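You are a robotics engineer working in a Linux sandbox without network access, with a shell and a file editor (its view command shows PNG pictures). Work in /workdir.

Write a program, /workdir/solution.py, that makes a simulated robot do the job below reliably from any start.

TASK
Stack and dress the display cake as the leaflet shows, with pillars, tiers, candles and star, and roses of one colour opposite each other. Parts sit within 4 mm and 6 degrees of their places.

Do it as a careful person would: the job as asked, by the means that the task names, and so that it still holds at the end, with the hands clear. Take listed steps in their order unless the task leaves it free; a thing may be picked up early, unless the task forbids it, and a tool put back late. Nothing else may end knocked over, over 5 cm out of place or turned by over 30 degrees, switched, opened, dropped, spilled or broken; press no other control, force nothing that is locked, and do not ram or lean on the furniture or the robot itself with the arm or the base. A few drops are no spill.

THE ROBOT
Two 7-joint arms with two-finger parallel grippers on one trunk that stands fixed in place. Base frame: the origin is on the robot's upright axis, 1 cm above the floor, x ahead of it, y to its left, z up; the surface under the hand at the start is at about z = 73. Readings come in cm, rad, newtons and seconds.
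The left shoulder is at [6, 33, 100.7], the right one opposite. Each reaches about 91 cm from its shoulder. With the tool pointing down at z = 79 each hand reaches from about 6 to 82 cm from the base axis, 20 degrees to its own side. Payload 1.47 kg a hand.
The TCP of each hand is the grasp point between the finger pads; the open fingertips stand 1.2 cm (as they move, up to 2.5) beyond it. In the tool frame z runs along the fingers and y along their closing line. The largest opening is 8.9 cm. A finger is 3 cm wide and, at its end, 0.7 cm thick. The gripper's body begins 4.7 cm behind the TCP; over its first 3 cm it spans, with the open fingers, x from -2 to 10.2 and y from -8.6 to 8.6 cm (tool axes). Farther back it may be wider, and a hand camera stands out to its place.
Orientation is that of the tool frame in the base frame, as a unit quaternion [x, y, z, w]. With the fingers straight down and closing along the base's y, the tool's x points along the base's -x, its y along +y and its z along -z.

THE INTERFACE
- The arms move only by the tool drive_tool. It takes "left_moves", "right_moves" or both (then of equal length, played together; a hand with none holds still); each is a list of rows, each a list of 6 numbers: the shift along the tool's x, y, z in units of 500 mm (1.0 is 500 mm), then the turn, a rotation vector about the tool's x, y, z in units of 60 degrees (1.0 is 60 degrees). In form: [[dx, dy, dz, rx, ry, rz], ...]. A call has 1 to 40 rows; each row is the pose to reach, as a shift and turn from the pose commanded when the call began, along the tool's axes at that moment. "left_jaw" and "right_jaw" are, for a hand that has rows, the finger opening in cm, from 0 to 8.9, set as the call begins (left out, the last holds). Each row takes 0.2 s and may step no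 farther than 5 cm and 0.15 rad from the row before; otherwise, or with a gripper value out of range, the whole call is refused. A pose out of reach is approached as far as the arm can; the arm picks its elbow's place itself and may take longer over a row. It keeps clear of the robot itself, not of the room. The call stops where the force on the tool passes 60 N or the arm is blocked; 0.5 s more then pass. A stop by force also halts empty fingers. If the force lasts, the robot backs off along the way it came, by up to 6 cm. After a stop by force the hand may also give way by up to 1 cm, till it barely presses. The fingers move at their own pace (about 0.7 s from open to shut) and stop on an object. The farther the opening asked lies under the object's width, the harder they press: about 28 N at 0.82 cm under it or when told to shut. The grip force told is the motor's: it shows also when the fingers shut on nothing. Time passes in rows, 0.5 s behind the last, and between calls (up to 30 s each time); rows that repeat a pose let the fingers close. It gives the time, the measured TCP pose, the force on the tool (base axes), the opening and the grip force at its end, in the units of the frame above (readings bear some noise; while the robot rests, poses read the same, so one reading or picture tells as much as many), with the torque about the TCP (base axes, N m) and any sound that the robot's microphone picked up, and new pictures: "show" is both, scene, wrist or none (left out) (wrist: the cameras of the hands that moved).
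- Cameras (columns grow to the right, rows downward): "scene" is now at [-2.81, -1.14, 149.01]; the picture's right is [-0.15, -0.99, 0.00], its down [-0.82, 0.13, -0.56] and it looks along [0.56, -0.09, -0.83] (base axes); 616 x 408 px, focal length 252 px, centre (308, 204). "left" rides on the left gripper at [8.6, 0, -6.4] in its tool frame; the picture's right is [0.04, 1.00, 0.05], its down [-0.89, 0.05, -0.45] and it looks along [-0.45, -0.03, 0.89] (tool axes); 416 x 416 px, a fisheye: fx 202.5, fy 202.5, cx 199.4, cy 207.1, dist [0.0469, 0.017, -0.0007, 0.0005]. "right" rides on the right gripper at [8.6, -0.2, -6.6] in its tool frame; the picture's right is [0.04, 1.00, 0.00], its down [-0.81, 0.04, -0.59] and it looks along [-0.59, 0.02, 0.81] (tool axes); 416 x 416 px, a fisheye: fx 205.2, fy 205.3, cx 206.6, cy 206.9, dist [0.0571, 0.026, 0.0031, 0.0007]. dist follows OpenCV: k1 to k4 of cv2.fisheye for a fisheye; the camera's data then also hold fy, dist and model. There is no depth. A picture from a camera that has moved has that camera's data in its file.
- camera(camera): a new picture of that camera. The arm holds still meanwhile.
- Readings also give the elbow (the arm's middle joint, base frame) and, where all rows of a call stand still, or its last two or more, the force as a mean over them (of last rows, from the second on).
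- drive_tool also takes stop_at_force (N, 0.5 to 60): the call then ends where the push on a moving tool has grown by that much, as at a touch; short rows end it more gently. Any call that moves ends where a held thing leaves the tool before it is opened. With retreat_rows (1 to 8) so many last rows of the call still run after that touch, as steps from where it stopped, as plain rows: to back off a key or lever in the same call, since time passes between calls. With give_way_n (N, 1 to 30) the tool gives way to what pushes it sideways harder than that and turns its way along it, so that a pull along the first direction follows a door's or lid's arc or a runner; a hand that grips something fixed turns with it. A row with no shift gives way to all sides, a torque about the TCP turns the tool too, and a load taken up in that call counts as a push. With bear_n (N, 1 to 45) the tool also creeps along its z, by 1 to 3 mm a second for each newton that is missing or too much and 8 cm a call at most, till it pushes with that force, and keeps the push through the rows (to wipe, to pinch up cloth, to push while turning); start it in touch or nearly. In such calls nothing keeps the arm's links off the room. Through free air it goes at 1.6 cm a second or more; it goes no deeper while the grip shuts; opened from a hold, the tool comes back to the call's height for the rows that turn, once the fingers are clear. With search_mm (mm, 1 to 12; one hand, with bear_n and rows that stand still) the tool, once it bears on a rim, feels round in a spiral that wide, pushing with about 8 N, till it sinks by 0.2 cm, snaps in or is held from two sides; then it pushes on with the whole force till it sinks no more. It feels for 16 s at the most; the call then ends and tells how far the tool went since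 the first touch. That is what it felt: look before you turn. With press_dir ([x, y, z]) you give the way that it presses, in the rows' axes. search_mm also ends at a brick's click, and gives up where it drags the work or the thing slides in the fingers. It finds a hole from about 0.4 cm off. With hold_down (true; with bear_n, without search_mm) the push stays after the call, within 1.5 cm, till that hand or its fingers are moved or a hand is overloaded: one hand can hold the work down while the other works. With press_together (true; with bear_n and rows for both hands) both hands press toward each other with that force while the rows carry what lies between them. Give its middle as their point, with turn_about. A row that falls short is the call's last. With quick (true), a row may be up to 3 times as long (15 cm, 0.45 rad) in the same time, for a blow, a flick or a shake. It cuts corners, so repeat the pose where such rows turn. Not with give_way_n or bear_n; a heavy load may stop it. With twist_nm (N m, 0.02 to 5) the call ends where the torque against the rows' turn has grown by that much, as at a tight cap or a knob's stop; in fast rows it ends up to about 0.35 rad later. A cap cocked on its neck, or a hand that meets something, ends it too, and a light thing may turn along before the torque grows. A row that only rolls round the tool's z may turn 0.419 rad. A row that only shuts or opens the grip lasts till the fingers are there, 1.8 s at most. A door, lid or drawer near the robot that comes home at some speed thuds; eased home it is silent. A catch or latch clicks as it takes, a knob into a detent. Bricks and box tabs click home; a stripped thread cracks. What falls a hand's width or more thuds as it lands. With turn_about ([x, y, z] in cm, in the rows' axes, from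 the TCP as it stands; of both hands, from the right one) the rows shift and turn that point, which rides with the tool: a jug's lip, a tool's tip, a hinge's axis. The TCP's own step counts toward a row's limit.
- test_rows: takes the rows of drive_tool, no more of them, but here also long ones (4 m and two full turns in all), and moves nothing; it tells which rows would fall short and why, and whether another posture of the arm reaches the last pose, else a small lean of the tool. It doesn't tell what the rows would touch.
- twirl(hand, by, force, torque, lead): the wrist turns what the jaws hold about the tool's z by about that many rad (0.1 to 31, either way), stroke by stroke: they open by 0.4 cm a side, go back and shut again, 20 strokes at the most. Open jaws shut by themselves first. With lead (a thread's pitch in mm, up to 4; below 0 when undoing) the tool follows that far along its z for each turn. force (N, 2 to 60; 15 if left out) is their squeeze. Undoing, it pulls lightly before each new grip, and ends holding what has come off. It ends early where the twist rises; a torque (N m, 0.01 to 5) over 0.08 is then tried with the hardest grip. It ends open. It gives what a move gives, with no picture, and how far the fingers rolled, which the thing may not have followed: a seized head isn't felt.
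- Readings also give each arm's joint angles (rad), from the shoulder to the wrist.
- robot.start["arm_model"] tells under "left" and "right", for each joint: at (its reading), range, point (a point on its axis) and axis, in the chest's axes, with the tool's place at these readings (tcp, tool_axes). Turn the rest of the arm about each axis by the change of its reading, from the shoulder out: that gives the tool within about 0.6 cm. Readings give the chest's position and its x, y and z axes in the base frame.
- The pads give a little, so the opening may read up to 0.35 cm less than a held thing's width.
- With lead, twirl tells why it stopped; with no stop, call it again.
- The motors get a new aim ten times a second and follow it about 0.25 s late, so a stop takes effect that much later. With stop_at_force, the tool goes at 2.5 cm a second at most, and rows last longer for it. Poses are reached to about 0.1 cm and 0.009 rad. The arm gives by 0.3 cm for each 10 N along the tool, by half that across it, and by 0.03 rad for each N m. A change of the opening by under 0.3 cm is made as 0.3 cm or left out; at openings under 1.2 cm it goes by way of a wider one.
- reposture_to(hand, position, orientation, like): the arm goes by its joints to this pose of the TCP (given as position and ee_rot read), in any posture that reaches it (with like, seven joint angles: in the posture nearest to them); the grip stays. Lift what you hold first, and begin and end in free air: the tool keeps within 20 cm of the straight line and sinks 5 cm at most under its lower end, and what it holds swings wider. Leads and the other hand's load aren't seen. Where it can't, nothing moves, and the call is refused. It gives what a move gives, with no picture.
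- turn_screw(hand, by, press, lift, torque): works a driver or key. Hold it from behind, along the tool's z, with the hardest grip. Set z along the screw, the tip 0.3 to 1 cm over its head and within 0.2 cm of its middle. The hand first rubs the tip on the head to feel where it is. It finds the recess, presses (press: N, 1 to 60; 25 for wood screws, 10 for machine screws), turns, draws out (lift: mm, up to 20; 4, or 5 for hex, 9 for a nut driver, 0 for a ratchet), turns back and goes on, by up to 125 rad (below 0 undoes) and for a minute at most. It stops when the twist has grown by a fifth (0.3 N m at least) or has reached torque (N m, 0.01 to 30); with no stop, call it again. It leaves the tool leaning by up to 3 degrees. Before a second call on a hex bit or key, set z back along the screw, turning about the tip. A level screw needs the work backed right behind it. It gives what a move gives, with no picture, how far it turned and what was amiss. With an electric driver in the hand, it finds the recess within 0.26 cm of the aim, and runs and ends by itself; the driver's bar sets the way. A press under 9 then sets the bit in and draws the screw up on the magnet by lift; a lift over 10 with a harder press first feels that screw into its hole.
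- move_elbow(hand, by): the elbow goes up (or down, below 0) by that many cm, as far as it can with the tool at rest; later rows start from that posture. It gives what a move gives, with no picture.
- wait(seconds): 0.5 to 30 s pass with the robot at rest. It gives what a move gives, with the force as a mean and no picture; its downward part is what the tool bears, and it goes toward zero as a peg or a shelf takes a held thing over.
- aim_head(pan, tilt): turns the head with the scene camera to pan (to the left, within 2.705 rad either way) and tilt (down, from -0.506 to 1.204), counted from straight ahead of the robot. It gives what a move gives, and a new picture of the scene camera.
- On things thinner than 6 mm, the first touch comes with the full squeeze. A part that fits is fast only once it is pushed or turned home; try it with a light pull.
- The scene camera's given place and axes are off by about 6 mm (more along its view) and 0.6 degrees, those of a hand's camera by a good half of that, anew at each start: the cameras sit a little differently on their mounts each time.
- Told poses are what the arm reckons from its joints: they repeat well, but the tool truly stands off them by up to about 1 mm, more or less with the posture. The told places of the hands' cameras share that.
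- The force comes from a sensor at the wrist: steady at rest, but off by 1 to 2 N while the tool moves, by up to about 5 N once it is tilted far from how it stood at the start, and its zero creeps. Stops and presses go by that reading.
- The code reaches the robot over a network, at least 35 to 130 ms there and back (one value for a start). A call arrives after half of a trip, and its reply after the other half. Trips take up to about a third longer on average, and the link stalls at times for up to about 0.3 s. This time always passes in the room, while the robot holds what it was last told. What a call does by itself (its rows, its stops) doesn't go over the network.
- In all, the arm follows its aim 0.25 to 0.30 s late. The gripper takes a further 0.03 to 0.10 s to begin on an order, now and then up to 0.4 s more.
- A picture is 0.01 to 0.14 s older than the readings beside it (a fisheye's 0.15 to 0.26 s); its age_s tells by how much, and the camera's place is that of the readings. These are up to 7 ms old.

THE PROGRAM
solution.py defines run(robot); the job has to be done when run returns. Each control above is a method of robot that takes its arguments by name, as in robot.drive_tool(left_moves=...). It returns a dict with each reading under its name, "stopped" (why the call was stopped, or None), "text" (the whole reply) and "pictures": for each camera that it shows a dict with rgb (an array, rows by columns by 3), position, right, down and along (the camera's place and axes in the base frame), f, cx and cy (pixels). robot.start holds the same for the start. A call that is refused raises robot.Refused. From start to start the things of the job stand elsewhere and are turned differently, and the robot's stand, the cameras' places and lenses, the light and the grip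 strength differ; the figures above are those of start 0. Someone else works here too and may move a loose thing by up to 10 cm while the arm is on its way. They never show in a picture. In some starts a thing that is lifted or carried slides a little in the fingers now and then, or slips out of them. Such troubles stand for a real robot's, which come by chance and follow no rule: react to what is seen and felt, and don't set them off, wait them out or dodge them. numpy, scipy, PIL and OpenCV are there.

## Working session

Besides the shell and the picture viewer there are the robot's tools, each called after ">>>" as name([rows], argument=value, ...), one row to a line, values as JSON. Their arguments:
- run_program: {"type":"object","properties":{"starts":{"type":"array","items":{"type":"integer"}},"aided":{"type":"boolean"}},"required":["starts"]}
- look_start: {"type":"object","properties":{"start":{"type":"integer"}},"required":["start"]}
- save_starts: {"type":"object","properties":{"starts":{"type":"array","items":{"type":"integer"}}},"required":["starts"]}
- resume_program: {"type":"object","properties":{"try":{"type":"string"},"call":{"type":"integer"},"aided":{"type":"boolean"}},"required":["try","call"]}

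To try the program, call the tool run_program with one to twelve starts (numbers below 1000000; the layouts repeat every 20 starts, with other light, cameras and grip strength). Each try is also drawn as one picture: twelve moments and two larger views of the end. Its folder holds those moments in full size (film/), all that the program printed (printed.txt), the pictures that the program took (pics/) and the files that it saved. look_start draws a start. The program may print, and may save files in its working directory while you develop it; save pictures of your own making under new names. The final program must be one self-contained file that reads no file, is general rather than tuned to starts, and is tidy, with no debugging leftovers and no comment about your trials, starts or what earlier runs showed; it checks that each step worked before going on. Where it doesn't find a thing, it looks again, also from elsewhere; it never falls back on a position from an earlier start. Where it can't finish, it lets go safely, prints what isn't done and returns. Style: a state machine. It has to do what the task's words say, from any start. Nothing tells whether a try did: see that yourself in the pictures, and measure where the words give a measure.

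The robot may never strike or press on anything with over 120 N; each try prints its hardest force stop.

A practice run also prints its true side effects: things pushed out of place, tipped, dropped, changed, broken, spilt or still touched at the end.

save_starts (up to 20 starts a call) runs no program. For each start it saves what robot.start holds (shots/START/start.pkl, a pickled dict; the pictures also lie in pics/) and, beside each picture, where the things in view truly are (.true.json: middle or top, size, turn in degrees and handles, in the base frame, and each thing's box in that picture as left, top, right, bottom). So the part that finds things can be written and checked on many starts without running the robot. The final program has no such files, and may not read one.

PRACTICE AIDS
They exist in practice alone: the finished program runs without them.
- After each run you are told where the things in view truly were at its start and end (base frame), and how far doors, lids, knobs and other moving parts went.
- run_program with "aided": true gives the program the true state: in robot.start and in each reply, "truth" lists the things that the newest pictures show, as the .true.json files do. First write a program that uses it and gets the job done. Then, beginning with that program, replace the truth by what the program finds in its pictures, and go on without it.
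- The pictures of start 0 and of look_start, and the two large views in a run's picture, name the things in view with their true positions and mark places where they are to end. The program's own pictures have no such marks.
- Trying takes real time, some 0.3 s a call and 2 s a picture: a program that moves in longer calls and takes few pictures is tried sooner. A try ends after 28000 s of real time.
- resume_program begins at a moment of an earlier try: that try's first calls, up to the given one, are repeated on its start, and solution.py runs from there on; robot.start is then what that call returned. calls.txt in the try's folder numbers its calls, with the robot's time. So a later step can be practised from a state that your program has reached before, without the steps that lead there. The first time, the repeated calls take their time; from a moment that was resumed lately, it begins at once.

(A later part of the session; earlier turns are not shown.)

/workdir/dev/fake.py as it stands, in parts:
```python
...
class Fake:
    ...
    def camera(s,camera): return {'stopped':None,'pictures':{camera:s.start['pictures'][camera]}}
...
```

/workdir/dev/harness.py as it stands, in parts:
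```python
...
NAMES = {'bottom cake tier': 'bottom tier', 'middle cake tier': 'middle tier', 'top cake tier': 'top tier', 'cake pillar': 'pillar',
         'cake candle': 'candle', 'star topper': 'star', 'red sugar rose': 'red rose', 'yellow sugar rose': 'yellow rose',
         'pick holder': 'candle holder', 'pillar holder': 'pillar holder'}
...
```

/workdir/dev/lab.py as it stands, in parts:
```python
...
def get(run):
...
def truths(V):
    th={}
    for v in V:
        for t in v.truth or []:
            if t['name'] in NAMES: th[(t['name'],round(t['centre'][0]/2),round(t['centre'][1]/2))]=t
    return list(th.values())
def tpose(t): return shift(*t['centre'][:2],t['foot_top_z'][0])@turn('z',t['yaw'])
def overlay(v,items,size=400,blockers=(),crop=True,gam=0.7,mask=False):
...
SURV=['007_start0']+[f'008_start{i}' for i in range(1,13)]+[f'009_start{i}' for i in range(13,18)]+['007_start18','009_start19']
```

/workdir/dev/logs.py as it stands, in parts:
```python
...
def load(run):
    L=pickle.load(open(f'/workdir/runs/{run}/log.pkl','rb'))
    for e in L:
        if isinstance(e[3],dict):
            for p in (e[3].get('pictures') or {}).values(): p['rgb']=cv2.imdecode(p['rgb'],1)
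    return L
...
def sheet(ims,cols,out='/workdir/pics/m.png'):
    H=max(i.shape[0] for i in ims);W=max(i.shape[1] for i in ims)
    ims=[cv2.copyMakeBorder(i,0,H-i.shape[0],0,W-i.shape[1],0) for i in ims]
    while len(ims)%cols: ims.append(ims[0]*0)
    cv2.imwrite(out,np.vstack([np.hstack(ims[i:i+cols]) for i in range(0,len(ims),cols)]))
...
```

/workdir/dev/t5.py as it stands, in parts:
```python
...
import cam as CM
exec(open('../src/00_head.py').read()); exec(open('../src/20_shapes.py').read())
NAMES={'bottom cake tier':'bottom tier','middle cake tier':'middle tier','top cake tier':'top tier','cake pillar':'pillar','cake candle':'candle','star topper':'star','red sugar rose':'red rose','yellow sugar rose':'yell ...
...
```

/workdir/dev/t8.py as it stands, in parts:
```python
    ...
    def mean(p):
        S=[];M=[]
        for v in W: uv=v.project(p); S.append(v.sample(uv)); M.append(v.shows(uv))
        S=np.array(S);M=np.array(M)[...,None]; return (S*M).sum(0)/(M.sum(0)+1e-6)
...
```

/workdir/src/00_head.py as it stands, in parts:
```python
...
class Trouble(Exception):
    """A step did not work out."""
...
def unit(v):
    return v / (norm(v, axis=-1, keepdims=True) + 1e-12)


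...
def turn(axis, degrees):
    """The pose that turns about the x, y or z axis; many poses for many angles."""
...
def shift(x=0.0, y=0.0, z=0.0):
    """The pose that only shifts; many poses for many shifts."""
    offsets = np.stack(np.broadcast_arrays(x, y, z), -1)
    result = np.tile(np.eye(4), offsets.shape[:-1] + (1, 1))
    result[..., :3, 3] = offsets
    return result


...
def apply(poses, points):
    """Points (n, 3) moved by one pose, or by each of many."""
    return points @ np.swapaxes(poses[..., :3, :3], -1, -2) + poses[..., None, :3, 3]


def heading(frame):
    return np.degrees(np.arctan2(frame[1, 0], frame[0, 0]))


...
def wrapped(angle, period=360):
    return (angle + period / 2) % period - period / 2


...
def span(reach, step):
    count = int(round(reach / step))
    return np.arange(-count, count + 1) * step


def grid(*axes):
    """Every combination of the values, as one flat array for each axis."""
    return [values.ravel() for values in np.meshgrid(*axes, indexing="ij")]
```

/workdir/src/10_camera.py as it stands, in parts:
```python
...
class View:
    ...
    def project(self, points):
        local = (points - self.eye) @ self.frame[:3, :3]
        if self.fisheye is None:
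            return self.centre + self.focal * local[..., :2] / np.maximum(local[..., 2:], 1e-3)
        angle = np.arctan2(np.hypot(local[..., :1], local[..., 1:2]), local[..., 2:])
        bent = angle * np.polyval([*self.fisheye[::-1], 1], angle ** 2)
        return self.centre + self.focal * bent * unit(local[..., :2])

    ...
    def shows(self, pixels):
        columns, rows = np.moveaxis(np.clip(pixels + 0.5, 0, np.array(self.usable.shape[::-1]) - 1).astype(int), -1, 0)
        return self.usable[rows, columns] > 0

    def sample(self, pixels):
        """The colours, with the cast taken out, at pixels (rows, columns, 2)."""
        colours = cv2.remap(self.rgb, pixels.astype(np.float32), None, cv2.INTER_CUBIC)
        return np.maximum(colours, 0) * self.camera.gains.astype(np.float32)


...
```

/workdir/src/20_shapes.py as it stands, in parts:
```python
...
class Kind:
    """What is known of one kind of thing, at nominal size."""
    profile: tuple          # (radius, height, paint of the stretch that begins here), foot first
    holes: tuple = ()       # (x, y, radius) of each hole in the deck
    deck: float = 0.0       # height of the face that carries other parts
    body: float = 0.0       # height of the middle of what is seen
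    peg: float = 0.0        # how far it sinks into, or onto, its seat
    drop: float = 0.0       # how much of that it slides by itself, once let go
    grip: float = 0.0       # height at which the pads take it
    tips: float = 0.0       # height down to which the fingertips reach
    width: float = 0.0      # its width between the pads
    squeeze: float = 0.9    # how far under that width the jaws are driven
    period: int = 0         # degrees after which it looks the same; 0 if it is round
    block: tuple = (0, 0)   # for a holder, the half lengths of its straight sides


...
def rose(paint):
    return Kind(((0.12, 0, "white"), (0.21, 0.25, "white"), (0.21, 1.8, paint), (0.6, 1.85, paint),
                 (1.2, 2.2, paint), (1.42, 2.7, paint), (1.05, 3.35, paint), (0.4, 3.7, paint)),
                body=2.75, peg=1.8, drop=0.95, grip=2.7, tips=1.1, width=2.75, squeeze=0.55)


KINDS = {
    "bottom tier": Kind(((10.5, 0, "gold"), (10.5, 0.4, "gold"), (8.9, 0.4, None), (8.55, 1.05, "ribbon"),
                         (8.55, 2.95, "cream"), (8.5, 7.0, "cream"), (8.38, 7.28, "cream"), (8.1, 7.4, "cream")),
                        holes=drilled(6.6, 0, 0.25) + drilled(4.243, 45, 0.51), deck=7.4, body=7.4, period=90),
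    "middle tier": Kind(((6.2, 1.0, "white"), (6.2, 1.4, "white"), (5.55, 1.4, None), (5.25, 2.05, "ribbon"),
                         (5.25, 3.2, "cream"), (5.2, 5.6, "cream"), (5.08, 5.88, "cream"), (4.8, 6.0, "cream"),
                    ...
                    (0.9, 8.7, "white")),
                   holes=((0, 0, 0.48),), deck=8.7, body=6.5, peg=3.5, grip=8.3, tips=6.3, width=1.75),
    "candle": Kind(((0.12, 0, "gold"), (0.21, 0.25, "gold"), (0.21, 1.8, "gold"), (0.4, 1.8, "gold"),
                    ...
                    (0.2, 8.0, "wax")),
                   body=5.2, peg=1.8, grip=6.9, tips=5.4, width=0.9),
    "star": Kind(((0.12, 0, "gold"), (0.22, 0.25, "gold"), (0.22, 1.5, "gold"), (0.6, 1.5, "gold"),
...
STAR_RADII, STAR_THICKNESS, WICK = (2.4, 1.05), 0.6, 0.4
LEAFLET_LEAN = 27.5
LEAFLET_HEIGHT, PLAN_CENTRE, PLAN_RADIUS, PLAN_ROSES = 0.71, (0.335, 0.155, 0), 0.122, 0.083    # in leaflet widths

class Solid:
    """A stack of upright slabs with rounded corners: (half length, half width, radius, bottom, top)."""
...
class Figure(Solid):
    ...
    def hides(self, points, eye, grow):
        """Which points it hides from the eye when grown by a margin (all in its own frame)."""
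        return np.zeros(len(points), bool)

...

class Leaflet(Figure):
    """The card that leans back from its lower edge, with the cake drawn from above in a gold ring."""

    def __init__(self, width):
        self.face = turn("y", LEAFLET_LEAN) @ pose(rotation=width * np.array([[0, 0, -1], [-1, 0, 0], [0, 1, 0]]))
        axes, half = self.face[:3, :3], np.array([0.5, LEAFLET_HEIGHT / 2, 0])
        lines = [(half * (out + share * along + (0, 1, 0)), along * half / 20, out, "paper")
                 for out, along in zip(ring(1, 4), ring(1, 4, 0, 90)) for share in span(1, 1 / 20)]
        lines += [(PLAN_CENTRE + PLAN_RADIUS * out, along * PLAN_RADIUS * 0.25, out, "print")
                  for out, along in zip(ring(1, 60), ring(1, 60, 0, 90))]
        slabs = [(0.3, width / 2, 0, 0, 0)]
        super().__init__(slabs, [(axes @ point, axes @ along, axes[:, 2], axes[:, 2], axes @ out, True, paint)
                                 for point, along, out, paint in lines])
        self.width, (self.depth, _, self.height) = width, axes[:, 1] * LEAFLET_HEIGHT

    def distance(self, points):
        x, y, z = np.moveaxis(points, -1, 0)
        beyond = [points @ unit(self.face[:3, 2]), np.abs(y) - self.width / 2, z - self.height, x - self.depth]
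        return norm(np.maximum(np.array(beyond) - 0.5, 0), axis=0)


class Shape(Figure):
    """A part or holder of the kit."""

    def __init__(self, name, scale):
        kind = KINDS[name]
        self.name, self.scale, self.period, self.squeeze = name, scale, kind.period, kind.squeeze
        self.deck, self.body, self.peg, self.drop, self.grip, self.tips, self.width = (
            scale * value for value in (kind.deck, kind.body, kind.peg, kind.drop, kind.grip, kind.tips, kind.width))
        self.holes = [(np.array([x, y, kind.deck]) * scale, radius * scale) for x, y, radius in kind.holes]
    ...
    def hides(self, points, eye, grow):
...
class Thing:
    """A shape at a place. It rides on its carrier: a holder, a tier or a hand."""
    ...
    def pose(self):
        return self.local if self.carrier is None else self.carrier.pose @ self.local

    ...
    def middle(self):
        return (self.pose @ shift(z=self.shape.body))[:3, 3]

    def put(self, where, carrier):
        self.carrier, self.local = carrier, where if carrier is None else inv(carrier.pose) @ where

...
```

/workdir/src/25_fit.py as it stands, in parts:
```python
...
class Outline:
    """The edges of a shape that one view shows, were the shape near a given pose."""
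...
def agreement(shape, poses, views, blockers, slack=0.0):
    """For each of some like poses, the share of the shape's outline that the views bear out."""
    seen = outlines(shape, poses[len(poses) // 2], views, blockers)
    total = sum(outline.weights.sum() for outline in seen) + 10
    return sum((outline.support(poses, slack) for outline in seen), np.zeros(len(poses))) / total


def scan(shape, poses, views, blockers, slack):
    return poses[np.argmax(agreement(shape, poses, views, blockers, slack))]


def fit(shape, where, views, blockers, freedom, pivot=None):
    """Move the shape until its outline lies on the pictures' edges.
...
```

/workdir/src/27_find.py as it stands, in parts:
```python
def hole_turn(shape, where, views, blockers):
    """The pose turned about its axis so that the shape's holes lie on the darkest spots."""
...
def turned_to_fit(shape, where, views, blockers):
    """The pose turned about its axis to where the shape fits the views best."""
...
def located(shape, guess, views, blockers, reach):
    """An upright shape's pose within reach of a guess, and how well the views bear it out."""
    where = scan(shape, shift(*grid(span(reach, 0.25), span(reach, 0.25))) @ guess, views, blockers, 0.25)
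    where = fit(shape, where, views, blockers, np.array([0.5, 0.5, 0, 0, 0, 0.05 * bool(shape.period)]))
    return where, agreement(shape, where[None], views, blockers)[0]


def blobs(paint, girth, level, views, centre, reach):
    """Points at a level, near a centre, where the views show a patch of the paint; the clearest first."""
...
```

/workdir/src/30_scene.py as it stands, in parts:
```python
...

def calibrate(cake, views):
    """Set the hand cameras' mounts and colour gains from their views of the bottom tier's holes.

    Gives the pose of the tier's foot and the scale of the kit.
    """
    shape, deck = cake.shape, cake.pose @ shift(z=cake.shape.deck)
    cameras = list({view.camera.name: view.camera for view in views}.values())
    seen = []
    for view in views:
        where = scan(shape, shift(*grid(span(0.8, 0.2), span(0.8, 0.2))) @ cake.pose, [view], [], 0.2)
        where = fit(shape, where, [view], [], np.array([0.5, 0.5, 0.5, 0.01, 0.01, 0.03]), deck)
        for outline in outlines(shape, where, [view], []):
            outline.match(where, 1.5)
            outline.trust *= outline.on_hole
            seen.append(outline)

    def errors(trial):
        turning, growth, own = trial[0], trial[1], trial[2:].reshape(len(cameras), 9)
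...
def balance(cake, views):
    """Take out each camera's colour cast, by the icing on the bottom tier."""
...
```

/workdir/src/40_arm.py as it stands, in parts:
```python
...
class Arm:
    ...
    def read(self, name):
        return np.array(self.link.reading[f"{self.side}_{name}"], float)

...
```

View /workdir/pics/m.png

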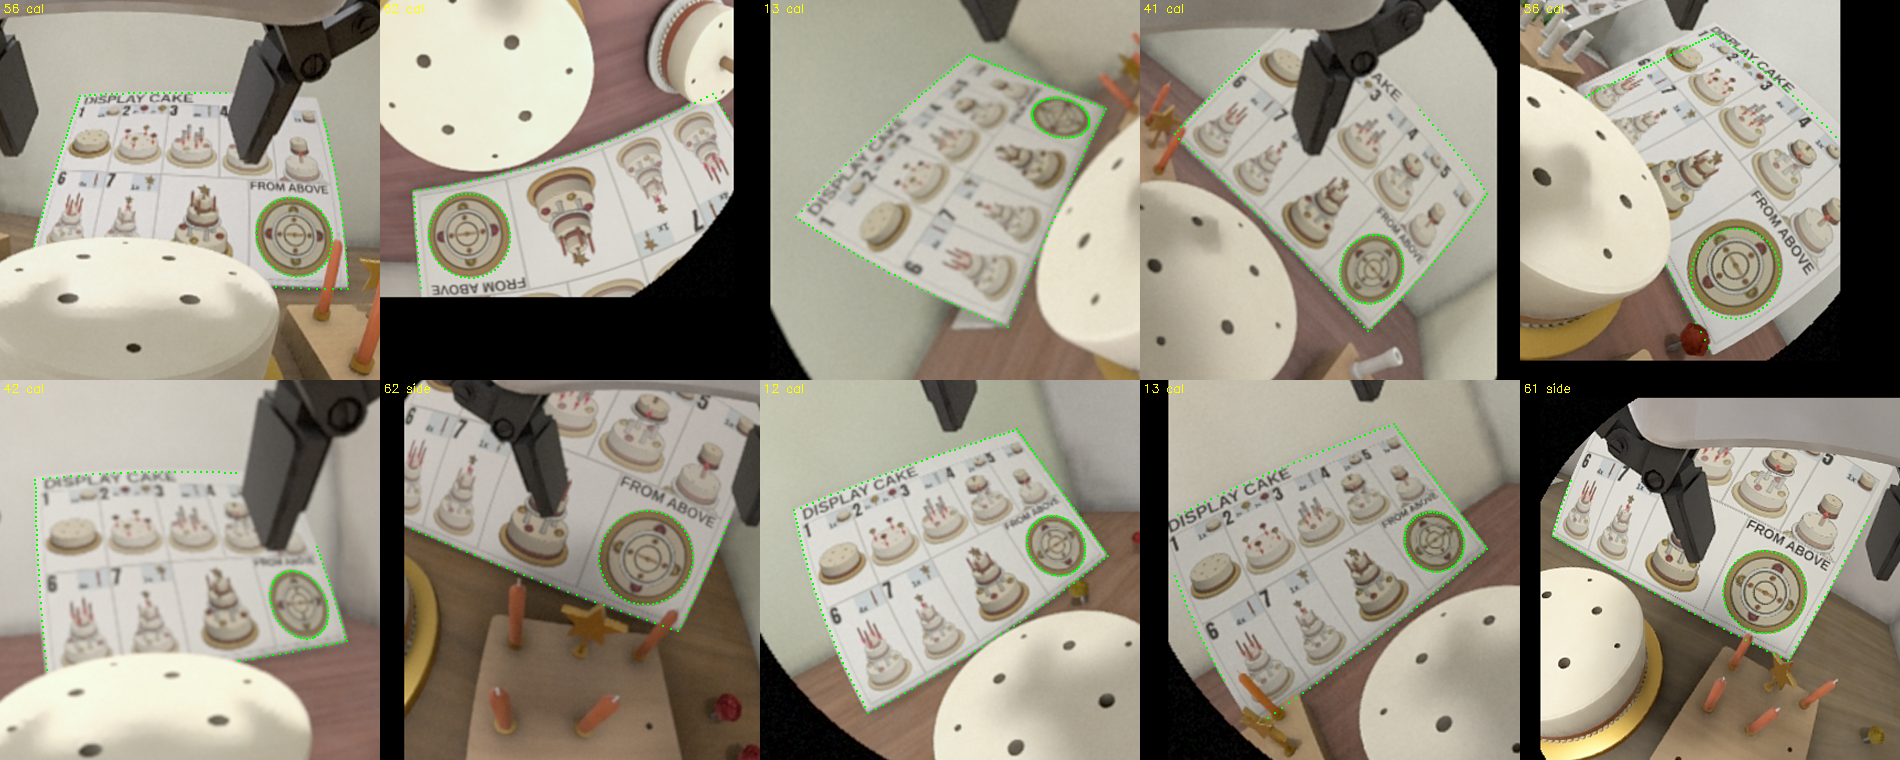

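```bash
cd /workdir && python - <<'E'
p='src/20_shapes.py'; s=open(p).read()
i=s.index('class Leaflet'); j=s.index('class Shape(Figure)')
s=s[:i]+'''class Leaflet(Figure):
    """The card that leans back from its lower right corner, with the cake's plan in a gold ring."""

    def __init__(self, width):
        axes = width * turn("y", LEAFLET_LEAN)[:3, :3] @ np.array([[0, 0, -1], [1, 0, 0], [0, 1, 0]])
        half = np.array([0.5, LEAFLET_HEIGHT / 2, 0])
        lines = [(half * (1 + out + share * along), along * half / 20, out, "paper")
                 for out, along in zip(ring(1, 4), ring(1, 4, 0, 90)) for share in span(1, 1 / 20)]
        lines += [(PLAN_CENTRE + PLAN_RADIUS * out, along * PLAN_RADIUS / 4, out, "print")
                  for out, along in zip(ring(1, 60), ring(1, 60, 0, 90))]
        self.front, self.extent = unit(axes[:, 2]), axes @ (2 * half)
        self.roses = (PLAN_CENTRE + ring(PLAN_ROSES, 4)[:, None] + ring(0.006, 8)) @ axes.T
        super().__init__([], [(axes @ point, axes @ along, self.front, self.front, axes @ out, True, paint)
                              for point, along, out, paint in lines])

    def distance(self, points):
        beyond = np.concatenate([points - self.extent, -points[..., 1:2], points @ self.front[:, None]], -1)
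        return norm(np.maximum(beyond - 0.3, 0), axis=-1)


'''+s[j:]
s=s.replace('LEAFLET_LEAN = 27.5','LEAFLET_LEAN, LEAFLET_FOOT = 29.4, 0.4').replace('(0.335, 0.155, 0)','(0.165, 0.155, 0)')
s=s.replace('''    period: int = 0 ''','''    count: int = 1          # how many the kit has
    period: int = 0 ''')
s=s.replace('width=2.75, squeeze=0.55)','width=2.75, squeeze=0.55, count=2)').replace('tips=6.3, width=1.75)','tips=6.3, width=1.75, count=4)').replace('tips=5.4, width=0.9)','tips=5.4, width=0.9, count=4)')
open(p,'w').write(s)

p='src/30_scene.py'; s=open(p).read()
s=s.replace('''    shape, deck = cake.shape, cake.pose @ shift(z=cake.shape.deck)
''','''    shape = cake.shape
    foot = scan(shape, shift(*grid(span(1.5, 0.5), span(1.5, 0.5), span(1.5, 0.5))) @ cake.pose, views, [], 0.5)
    foot = hole_turn(shape, fit(shape, foot, views, [], np.array([1, 1, 1, 0, 0, 0])), views, [])
    deck = foot @ shift(z=shape.deck)
''').replace('''span(0.8, 0.2))) @ cake.pose, [view]''','''span(0.8, 0.2))) @ foot, [view]''')
s+='''def find_cake(views):
    """The bottom tier, roughly, from afar."""
    offsets, options = shift(*grid(span(3, 0.6), span(1.8, 0.6), span(1.8, 0.6))), []
    nominal = Shape("bottom tier", 1.0)
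    for x, y, _ in blobs("cream", nominal.girth, TABLE_LEVEL + nominal.deck, views, WORK_CENTRE, WORK_REACH)[:4]:
        balance(Thing(nominal, shift(x, y, TABLE_LEVEL)), views)
        for scale in 1 + span(0.08, 0.04):
            shape = Shape(nominal.name, scale)
            where = scan(shape, offsets @ shift(x, y, TABLE_LEVEL), views, [], 0.5)
            where = fit(shape, where, views, [], np.array([1, 1, 0.7, 0, 0, 0]))
            options.append((agreement(shape, where[None], views, [], 0.5)[0], Thing(shape, where)))
    return best_of(options, 0.35, "the bottom tier")


def find_leaflet(poses, views, cake, slack):
    """The leaflet, of whatever width, near one of the poses."""
    options = []
    for width in np.arange(37, 49, 2.5 * slack):
        card = Leaflet(width)
        where = fit(card, scan(card, poses, views, [cake], slack), views, [cake], np.array([1, 1, 0.3, 0, 0.01, 0.05]))
        options.append((agreement(card, where[None], views, [cake], slack / 2)[0], Thing(card, where)))
    return best_of(options, 0.35, "the leaflet")


def read_leaflet(leaflet, views, blockers):
    """The roses that the plan has left and right, in line with the star, and the other ones."""
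    spots, hues = apply(leaflet.pose, leaflet.shape.roses), [[], []]
    for view in views:
        pixels = view.project(spots)
        seen = view.shows(pixels) & (unit(view.eye - spots) @ leaflet.pose[:3, :3] @ leaflet.shape.front > 0.3)
        for blocker in blockers:
            seen &= ~blocker.hides(spots.reshape(-1, 3), view.eye).reshape(seen.shape)
        redness = np.log(view.sample(pixels) + 0.02) @ (1, -2, 1)
        for i in range(4):
            hues[i % 2].extend(redness[i, seen[i]])
    difference = np.median(hues[0]) - np.median(hues[1]) if all(hues) else 0
    if abs(difference) < 0.15:
        raise Trouble("the leaflet's plan cannot be read")
    return ("red rose", "yellow rose") if difference > 0 else ("yellow rose", "red rose")


def find_wall(views, level):
    """A frame on the table's right edge, where the wall begins; its y points into the room."""
    y, angle = grid(np.arange(-70, -42, 0.4), span(15, 1))
    frames = shift(WORK_CENTRE[0], y, level) @ turn("z", angle)
    line, score = span(24, 1)[:, None] * (1, 0, 0), 0.0
    for view in views:
        table, wall = (view.project(apply(frames, line + (0, aside, 0))) for aside in (1.5, -3))
        rise = np.log((view.sample(wall)[..., 2] + 0.04) / (view.sample(table)[..., 2] + 0.04))
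        score += (rise.clip(-0.8, 0.8) * view.shows(table) * view.shows(wall)).mean(1)
    return frames[np.argmax(score + 0.01 * y)]


def best_of(options, least, what):
    score, best = max(options, key=lambda option: option[0], default=(0, None))
    if score < least:
        raise Trouble(f"{what} is not to be seen")
    return best


class Scene:
    """What is known of the table: the kit's things, and the fixtures to keep clear of."""

    def __init__(self, shoulders):
        self.level, self.things, self.shapes = TABLE_LEVEL, [], {}
        self.cake = self.leaflet = self.wall = None
        self.known_to = -100.0          # left of this y the table may bear things that are not listed
        self.trunk = [Thing(Solid((0, 0, 9, 0, z - 6)), shift(x, y)) for x, y, z in shoulders]

    @property
    def fixtures(self):
        result = self.trunk + [Thing(Solid((200, 200, 0, 0, self.level)), shift()),
                               Thing(Solid((200, 100, 0, 0, self.level + CLUTTER)), shift(y=self.known_to + 100))]
        if self.leaflet:
            rear, = apply(inv(self.wall) @ self.leaflet.pose, self.leaflet.shape.extent[None] * (1, 0.5, 0))
            result += [self.leaflet, Thing(Solid((200, 50, 0, 0, 300)), self.wall @ shift(y=-50, z=-100)),
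                       Thing(Solid((50, 200, 0, 0, 300)), self.wall @ shift(rear[0] + 50, z=-100))]
        return result

    def others(self, *left_out):
        return [thing for thing in self.things if thing not in left_out]

    def of_kind(self, name):
        return [thing for thing in self.things if thing.shape.name == name]

    def missing(self):
        return [name for name, kind in KINDS.items() if len(self.of_kind(name)) < kind.count]

    def outline_room(self, views):
        """Find the bottom tier, the leaflet and the wall from afar."""
        cake = find_cake(views)
        balance(cake, views)
        x, y, angle = grid(np.arange(10, 38), np.arange(-42, -5), span(18, 3))
        self.leaflet = find_leaflet(shift(*cake.pose[:3, 3]) @ shift(x, y, LEAFLET_FOOT) @ turn("z", angle),
                                    views, cake, 0.7)
        self.cake, self.things, self.level = cake, [cake], cake.pose[2, 3]
        self.wall = find_wall(views, self.level)

    def measure(self, views):
        """From close views of the bottom tier: the cameras, the kit's scale and the table's level."""
        balance(self.cake, views)
        for _ in range(2):
            where, scale = calibrate(self.cake, views)
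            self.shapes = {name: Shape(name, scale) for name in KINDS}
            self.cake.shape, self.cake.local, self.level = self.shapes["bottom tier"], where, where[2, 3]
        x, y, angle = grid(span(3, 0.5), span(3, 0.5), span(3, 1.5))
        poses = shift(x, y, self.level + LEAFLET_FOOT - self.leaflet.pose[2, 3]) @ self.leaflet.pose @ turn("z", angle)
        self.leaflet = find_leaflet(poses, views, self.cake, 0.4)

    def vacant(self, points, room):
        """Which points have that much room from every known thing."""
        return np.min([thing.distance(points) for thing in self.things + [self.leaflet]], 0) > room

    def standing(self, shape, views):
        """Sightings (score, pose, carrier) of a shape that stands on the table."""
        spots = blobs(shape.paint, shape.girth, self.level + shape.body, views, WORK_CENTRE, WORK_REACH)
        for x, y, _ in spots[self.vacant(spots, 0.8 * shape.girth)][:4]:
            where = shift(x, y, self.level)
            if not shape.block.any():
                where, _ = located(shape, where, views, self.things, 0.4 * shape.girth)
            where, score = located(shape, turned_to_fit(shape, where, views, self.things), views, self.things, 0.5)
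            yield score, where, None

    def slotted(self, shape, views):
        """Sightings of a shape that stands in a hole of its holder."""
        for holder in self.of_kind(HOLDERS[shape.name]):
            for centre, _ in holder.shape.holes:
                where = holder.pose @ shift(*centre) @ shift(z=-shape.peg)
                if self.vacant(Thing(shape, where).middle[None], 1.0)[0]:
                    where, score = located(shape, turned_to_fit(shape, where, views, self.things), views, self.things, 0)
                    yield score, where, holder

    def take_stock(self, views):
        """Add to the list whichever of the missing things the views show."""
        for name in sorted(self.missing(), key=lambda name: (name not in HOLDERS, self.shapes[name].radius), reverse=True):
            shape = self.shapes[name]
            sightings = list(self.slotted(shape, views) if name in HOLDERS else self.standing(shape, views))
            for score, where, carrier in sorted(sightings, key=lambda sighting: -sighting[0]):
                thing = Thing(shape, where)
                if score > SEEN and name in self.missing() and self.vacant(thing.middle[None], 0.5 * shape.girth)[0]:
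                    thing.put(where, carrier)
                    self.things.append(thing)
        if not self.missing():
            self.known_to = max(self.known_to, *(thing.middle[1] + thing.shape.girth + 2 for thing in self.things))

    def forget(self, thing):
        for rider in [each for each in self.things if each.carrier is thing]:
            self.forget(rider)
        self.things.remove(thing)

    def track(self, thing, views):
        """Bring a thing's pose up to date; false if the views do not show it where it was."""
        where, score = located(thing.shape, thing.pose, views, self.others(thing), 0.5)
        if score > SEEN:
            thing.put(where, thing.carrier)
        return score > SEEN


'''
s=s.replace('''def calibrate(''','''TABLE_LEVEL = 73.5                          # roughly; it is measured
WORK_CENTRE, WORK_REACH = (55, -8), 52      # the part of the table that is searched
CLUTTER = 10.0                              # how high the things on the table stand
SEEN = 0.5                                  # the share of its outline that tells a thing is there
HOLDERS = {"pillar": "pillar holder", "candle": "candle holder", "star": "candle holder"}


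def calibrate(''')
open(p,'w').write(s)
E
cd dev && cat > t13.py <<'E'
from lab import *
import pickle
ims=[]; out={}
_st,_sl=Scene.standing,Scene.slotted; SC={}
def wrap(f):
    def g(self,shape,views):
        r=list(f(self,shape,views)); SC[shape.name]=sorted([x[0] for x in r])[::-1]; return r
    return g
Scene.standing,Scene.slotted=wrap(_st),wrap(_sl)
for run in SURV[int(sys.argv[1])::2]:
  try:
    L,V,cams=get(run); T=truths(V); t0=time.time()
    sc=Scene([(6,33,100.7),(6,-33,100.7)]); sc.outline_room([v for v in V if v.tag=='over'])
    W=[v for v in V if v.tag=='cal']; sc.measure(W); W+=[v for v in V if v.tag=='over' and v.camera.name!='scene']; t1=time.time()
    sc.take_stock(W); col=read_leaflet(sc.leaflet,W,sc.things)
    err=[min([norm((tpose(t)-x.pose)[:3,3]) for x in sc.of_kind(NAMES[t['name']])] or [99]) for t in T]
    ye=[wrapped(t['yaw']-heading(x.pose),x.shape.period) for t in T for x in sc.of_kind(NAMES[t['name']]) if x.shape.period]
    print(run,col[0][0],'wall',sc.wall[1,3].round(1),heading(sc.wall).round(),'W',sc.leaflet.shape.extent[1].round(),sc.missing(),'err',np.round(max(err),2),np.round(ye),' '.join(f'{n[:1]+n.split()[-1][:1]}{v[KINDS[n].count-1]:.2f}/{(v+[0])[KINDS[n].count]:.2f}'.replace('0.','.') for n,v in SC.items()),round(t1-t0),round(time.time()-t1))
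    out[run]=(sc,cams)
  except Trouble as e: print(run,e)
pickle.dump(out,open(f'scenes{sys.argv[1]}.pkl','wb'))
E
export OMP_NUM_THREADS=1; python t13.py 0 > o0.txt 2>&1 & OMP_NUM_THREADS=1 python t13.py 1 > o1.txt 2>&1; wait; cat o0.txt o1.txt
```

```text
Traceback (most recent call last):
  File "/workdir/dev/t13.py", line 18, in <module>
    print(run,col[0][0],'wall',sc.wall[1,3].round(1),heading(sc.wall).round(),'W',sc.leaflet.shape.extent[1].round(),sc.missing(),'err',np.round(max(err),2),np.round(ye),' '.join(f'{n[:1]+n.split()[-1][:1]}{v[KINDS[n].count-1]:.2f}/{(v+[0])[KINDS[n].count]:.2f}'.replace('0.','.') for n,v in SC.items()),round(t1-t0),round(time.time()-t1))
                                                                                                                                                                          ~~~~~~~~^^^^^^^^^^^^^^^^^^^^^^^^^^^^^^^^^^^^^^^^^^^^^^^^^^^^^^^^^^^^^^^^^^^^^^^^^^^^^^^^^^^^^^^^^^^^^^^^^^^^^^^^^^^^^^^^^^^^^^^^^^^^^
  File "/workdir/dev/t13.py", line 18, in <genexpr>
    print(run,col[0][0],'wall',sc.wall[1,3].round(1),heading(sc.wall).round(),'W',sc.leaflet.shape.extent[1].round(),sc.missing(),'err',np.round(max(err),2),np.round(ye),' '.join(f'{n[:1]+n.split()[-1][:1]}{v[KINDS[n].count-1]:.2f}/{(v+[0])[KINDS[n].count]:.2f}'.replace('0.','.') for n,v in SC.items()),round(t1-t0),round(time.time()-t1))
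                                                                                                                                                                                                               ~^^^^^^^^^^^^^^^^^^
IndexError: list index out of range
Traceback (most recent call last):
  File "/workdir/dev/t13.py", line 18, in <module>
    print(run,col[0][0],'wall',sc.wall[1,3].round(1),heading(sc.wall).round(),'W',sc.leaflet.shape.extent[1].round(),sc.missing(),'err',np.round(max(err),2),np.round(ye),' '.join(f'{n[:1]+n.split()[-1][:1]}{v[KINDS[n].count-1]:.2f}/{(v+[0])[KINDS[n].count]:.2f}'.replace('0.','.') for n,v in SC.items()),round(t1-t0),round(time.time()-t1))
                                                                                                                                                                          ~~~~~~~~^^^^^^^^^^^^^^^^^^^^^^^^^^^^^^^^^^^^^^^^^^^^^^^^^^^^^^^^^^^^^^^^^^^^^^^^^^^^^^^^^^^^^^^^^^^^^^^^^^^^^^^^^^^^^^^^^^^^^^^^^^^^^
  File "/workdir/dev/t13.py", line 18, in <genexpr>
    print(run,col[0][0],'wall',sc.wall[1,3].round(1),heading(sc.wall).round(),'W',sc.leaflet.shape.extent[1].round(),sc.missing(),'err',np.round(max(err),2),np.round(ye),' '.join(f'{n[:1]+n.split()[-1][:1]}{v[KINDS[n].count-1]:.2f}/{(v+[0])[KINDS[n].count]:.2f}'.replace('0.','.') for n,v in SC.items()),round(t1-t0),round(time.time()-t1))
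                                                                                                                                                                                                               ~^^^^^^^^^^^^^^^^^^
IndexError: list index out of range
```

```bash
cd /workdir/dev && sed -i 's/\[::-1\]; return r/[::-1]+[0]*5; return r/' t13.py && cat > both.sh <<'E'
#!/bin/bash
cd /workdir/dev; export OMP_NUM_THREADS=1 OPENBLAS_NUM_THREADS=1; s=$1; shift
python $s 0 "$@" > o0.txt 2>&1 & python $s 1 "$@" > o1.txt 2>&1; wait; cat o0.txt o1.txt | grep -v '\^\^\^' | cut -c1-260
E
chmod +x both.sh; ./both.sh t13.py
```

```text
007_start0 r wall -49.6 3.0 W 45.0 ['pillar', 'pillar holder'] err 99 [ 0. -0. -2.] ch.70/.24 ph.34/.15 mt.75/.30 tt.84/.34 rr.68/.03 yr.68/.21 ss.60/.16 pp.00/.00 cc.75/.05 21 26
008_start2 r wall -48.4 -2.0 W 43.0 ['pillar', 'candle', 'pillar holder'] err 99 [1. 1. 1.] ch.67/.28 ph.24/.17 mt.82/.25 tt.88/.49 rr.62/.06 yr.70/.13 ss.64/.14 pp.00/.00 cc.47/.05 20 24
008_start4 r wall -48.0 0.0 W 40.0 ['pillar', 'pillar holder'] err 99 [ -0.  -0. -15.] ch.74/.26 ph.34/.11 mt.86/.26 tt.74/.50 rr.55/.04 yr.85/.34 ss.69/.10 pp.00/.00 cc.77/.07 19 27
008_start6 r wall -56.0 -4.0 W 44.0 ['pillar', 'star', 'pillar holder'] err 99 [0. 0. 0.] ch.69/.31 ph.41/.25 mt.85/.25 tt.74/.40 rr.72/.23 yr.70/.28 ss.48/.26 pp.00/.00 cc.68/.29 20 23
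008_start8 y wall -51.2 -2.0 W 44.0 ['pillar', 'red rose', 'pillar holder'] err 99 [ 0. -0.  1.] ch.67/.23 ph.26/.24 mt.85/.22 tt.86/.38 rr.34/.00 yr.83/.17 ss.70/.19 pp.00/.00 cc.79/.17 20 23
008_start10 r wall -46.4 -1.0 W 43.0 ['pillar', 'red rose', 'yellow rose', 'pillar holder'] err 99 [ 0.  3. -5.] ch.60/.30 ph.31/.26 mt.72/.21 tt.74/.50 rr.36/.11 yr.33/.15 ss.57/.34 pp.00/.00 cc.59/.14 20 23
008_start12 y wall -46.4 -2.0 W 45.0 ['pillar', 'star', 'pillar holder'] err 99 [-0. -1.] ch.65/.18 ph.23/.21 mt.83/.20 tt.81/.30 rr.59/.06 yr.63/.19 ss.39/.11 pp.00/.00 cc.52/.23 22 27
009_start14 y wall -48.0 4.0 W 42.0 ['pillar', 'red rose', 'pillar holder'] err 99 [-0.  0. -3.] ch.61/.22 ph.39/.17 mt.85/.29 tt.86/.49 rr.37/.00 yr.84/.14 ss.66/.27 pp.00/.00 cc.71/.19 21 24
009_start16 y wall -48.8 0.0 W 39.0 ['pillar', 'red rose', 'pillar holder'] err 99 [0. 1. 1.] ch.71/.26 ph.29/.14 mt.84/.22 tt.82/.40 rr.45/.00 yr.89/.38 ss.71/.59 pp.00/.00 cc.59/.15 19 22
007_start18 y wall -56.0 -9.0 W 47.0 ['pillar', 'star', 'yellow rose', 'pillar holder'] err 99 [-0. -1.] ch.71/.23 ph.25/.19 mt.81/.22 tt.84/.48 rr.53/.14 yr.39/.13 ss.50/.14 pp.00/.00 cc.60/.15 18 24
008_start1 r wall -49.2 2.0 W 40.0 ['pillar', 'pillar holder'] err 99 [0. 0. 0.] ch.67/.23 ph.25/.23 mt.81/.27 tt.84/.46 rr.76/.13 yr.86/.18 ss.51/.20 pp.00/.00 cc.84/.08 20 25
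008_start3 r wall -50.0 -3.0 W 43.0 ['pillar', 'red rose', 'pillar holder'] err 99 [-0.  0. -4.] ch.61/.24 ph.38/.20 mt.85/.38 tt.87/.38 rr.26/.00 yr.78/.23 ss.71/.37 pp.00/.00 cc.75/.16 21 25
008_start5 r wall -48.8 3.0 W 45.0 ['pillar', 'pillar holder'] err 99 [  0.  -0. -29.] ch.68/.34 ph.41/.26 mt.76/.25 tt.79/.47 rr.67/.17 yr.64/.15 ss.50/.21 pp.00/.00 cc.68/.07 20 23
008_start7 r wall -50.0 -4.0 W 42.0 ['pillar', 'yellow rose', 'pillar holder'] err 99 [ 0. -0. -3.] ch.65/.24 ph.27/.19 mt.78/.32 tt.72/.44 rr.72/.00 yr.43/.17 ss.56/.15 pp.00/.00 cc.78/.18 20 25
008_start9 y wall -46.0 1.0 W 40.0 ['pillar', 'pillar holder'] err 99 [ 0.  0. -0.] ch.68/.26 ph.32/.15 mt.87/.23 tt.89/.49 rr.68/.00 yr.86/.16 ss.54/.26 pp.00/.00 cc.77/.33 21 24
008_start11 y wall -48.0 1.0 W 41.0 ['pillar', 'pillar holder'] err 99 [0. 0. 5.] ch.73/.27 ph.32/.15 mt.75/.33 tt.75/.45 rr.73/.00 yr.80/.31 ss.67/.32 pp.00/.00 cc.67/.06 19 25
009_start13 r wall -48.4 -2.0 W 39.0 ['pillar', 'pillar holder'] err 99 [ 0. -0. -5.] ch.76/.26 ph.45/.24 mt.85/.28 tt.90/.46 rr.75/.04 yr.82/.22 ss.66/.25 pp.00/.00 cc.86/.09 20 27
009_start15 y wall -54.0 1.0 W 40.0 ['pillar', 'star', 'pillar holder'] err 99 [-0.  1.] ch.65/.27 ph.28/.26 mt.87/.24 tt.90/.48 rr.85/.10 yr.73/.12 ss.48/.16 pp.00/.00 cc.60/.20 22 24
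009_start17 y wall -55.6 -10.0 W 40.0 ['pillar', 'pillar holder'] err 99 [ 1. -0. -0.] ch.70/.23 ph.28/.22 mt.88/.29 tt.89/.48 rr.65/.08 yr.74/.23 ss.70/.18 pp.00/.00 cc.74/.12 21 24
009_start19 y wall -55.2 -2.0 W 45.0 ['pillar', 'red rose', 'pillar holder'] err 99 [-0.  1. -3.] ch.69/.26 ph.32/.26 mt.85/.26 tt.90/.52 rr.48/.15 yr.84/.21 ss.66/.23 pp.00/.00 cc.79/.06 20 23
```

```bash
cd /workdir/dev && cat > t14.py <<'E'
from lab import *
import pickle
S={**pickle.load(open('scenes0.pkl','rb')),**pickle.load(open('scenes1.pkl','rb'))}; ims=[]
for run,name in (('008_start3','red rose'),('008_start8','red rose'),('008_start10','yellow rose'),('007_start18','yellow rose'),('008_start5','star'),('008_start12','star'),('008_start2','candle')):
    L,V,cams=get(run); sc,c2=S[run]
    for h in cams: cams[h].mount,cams[h].gains=c2[h].mount,c2[h].gains
    th=[Thing(sc.shapes[NAMES[t['name']]],tpose(t)) for t in truths(V)]; W=[v for v in V if v.tag in('cal','side')]
    sco=lambda t,W:agreement(t.shape,t.pose[None],W,[b for b in th if b is not t])[0]
    t=min([t for t in th if t.shape.name==name],key=lambda t:sco(t,W)); B=[b for b in th if b is not t]
    print(run,name,sco(t,W),sco(t,[v for v in W if v.tag=='cal']))
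    for v in sorted(W,key=lambda v:-Outline(t.shape,t.pose,v,B).weights.sum())[:8]:
        im=overlay(v,[(t.shape,t.pose)],190,B); c=v.sample(v.project(t.middle[None,None]))[0,0]; r,g,b=np.log(c+.02)
        cv2.putText(im,f'{sco(t,[v]):.2f} h{np.degrees(np.arctan2(g-b,r-g)):.0f} s{np.hypot(r-g,g-b):.1f} v{c.max():.2f}',(3,185),0,.45,(255,255,255)); ims.append(im)
logs.sheet(ims,8)
E
python t14.py
```

```text
008_start3 red rose 0.22947332923103717 0.23509987575868269
008_start8 red rose 0.4743103876030913 0.3498742971911891
008_start10 yellow rose 0.4865752050247205 0.4728120494191152
007_start18 yellow rose 0.5382025729008254 0.37492645925730034
008_start5 star 0.34071847341929384 0.3369912917385772
008_start12 star 0.3978803608912091 0.3633079010150881
008_start2 candle 0.3107027172422707 0.2463734639729283
```

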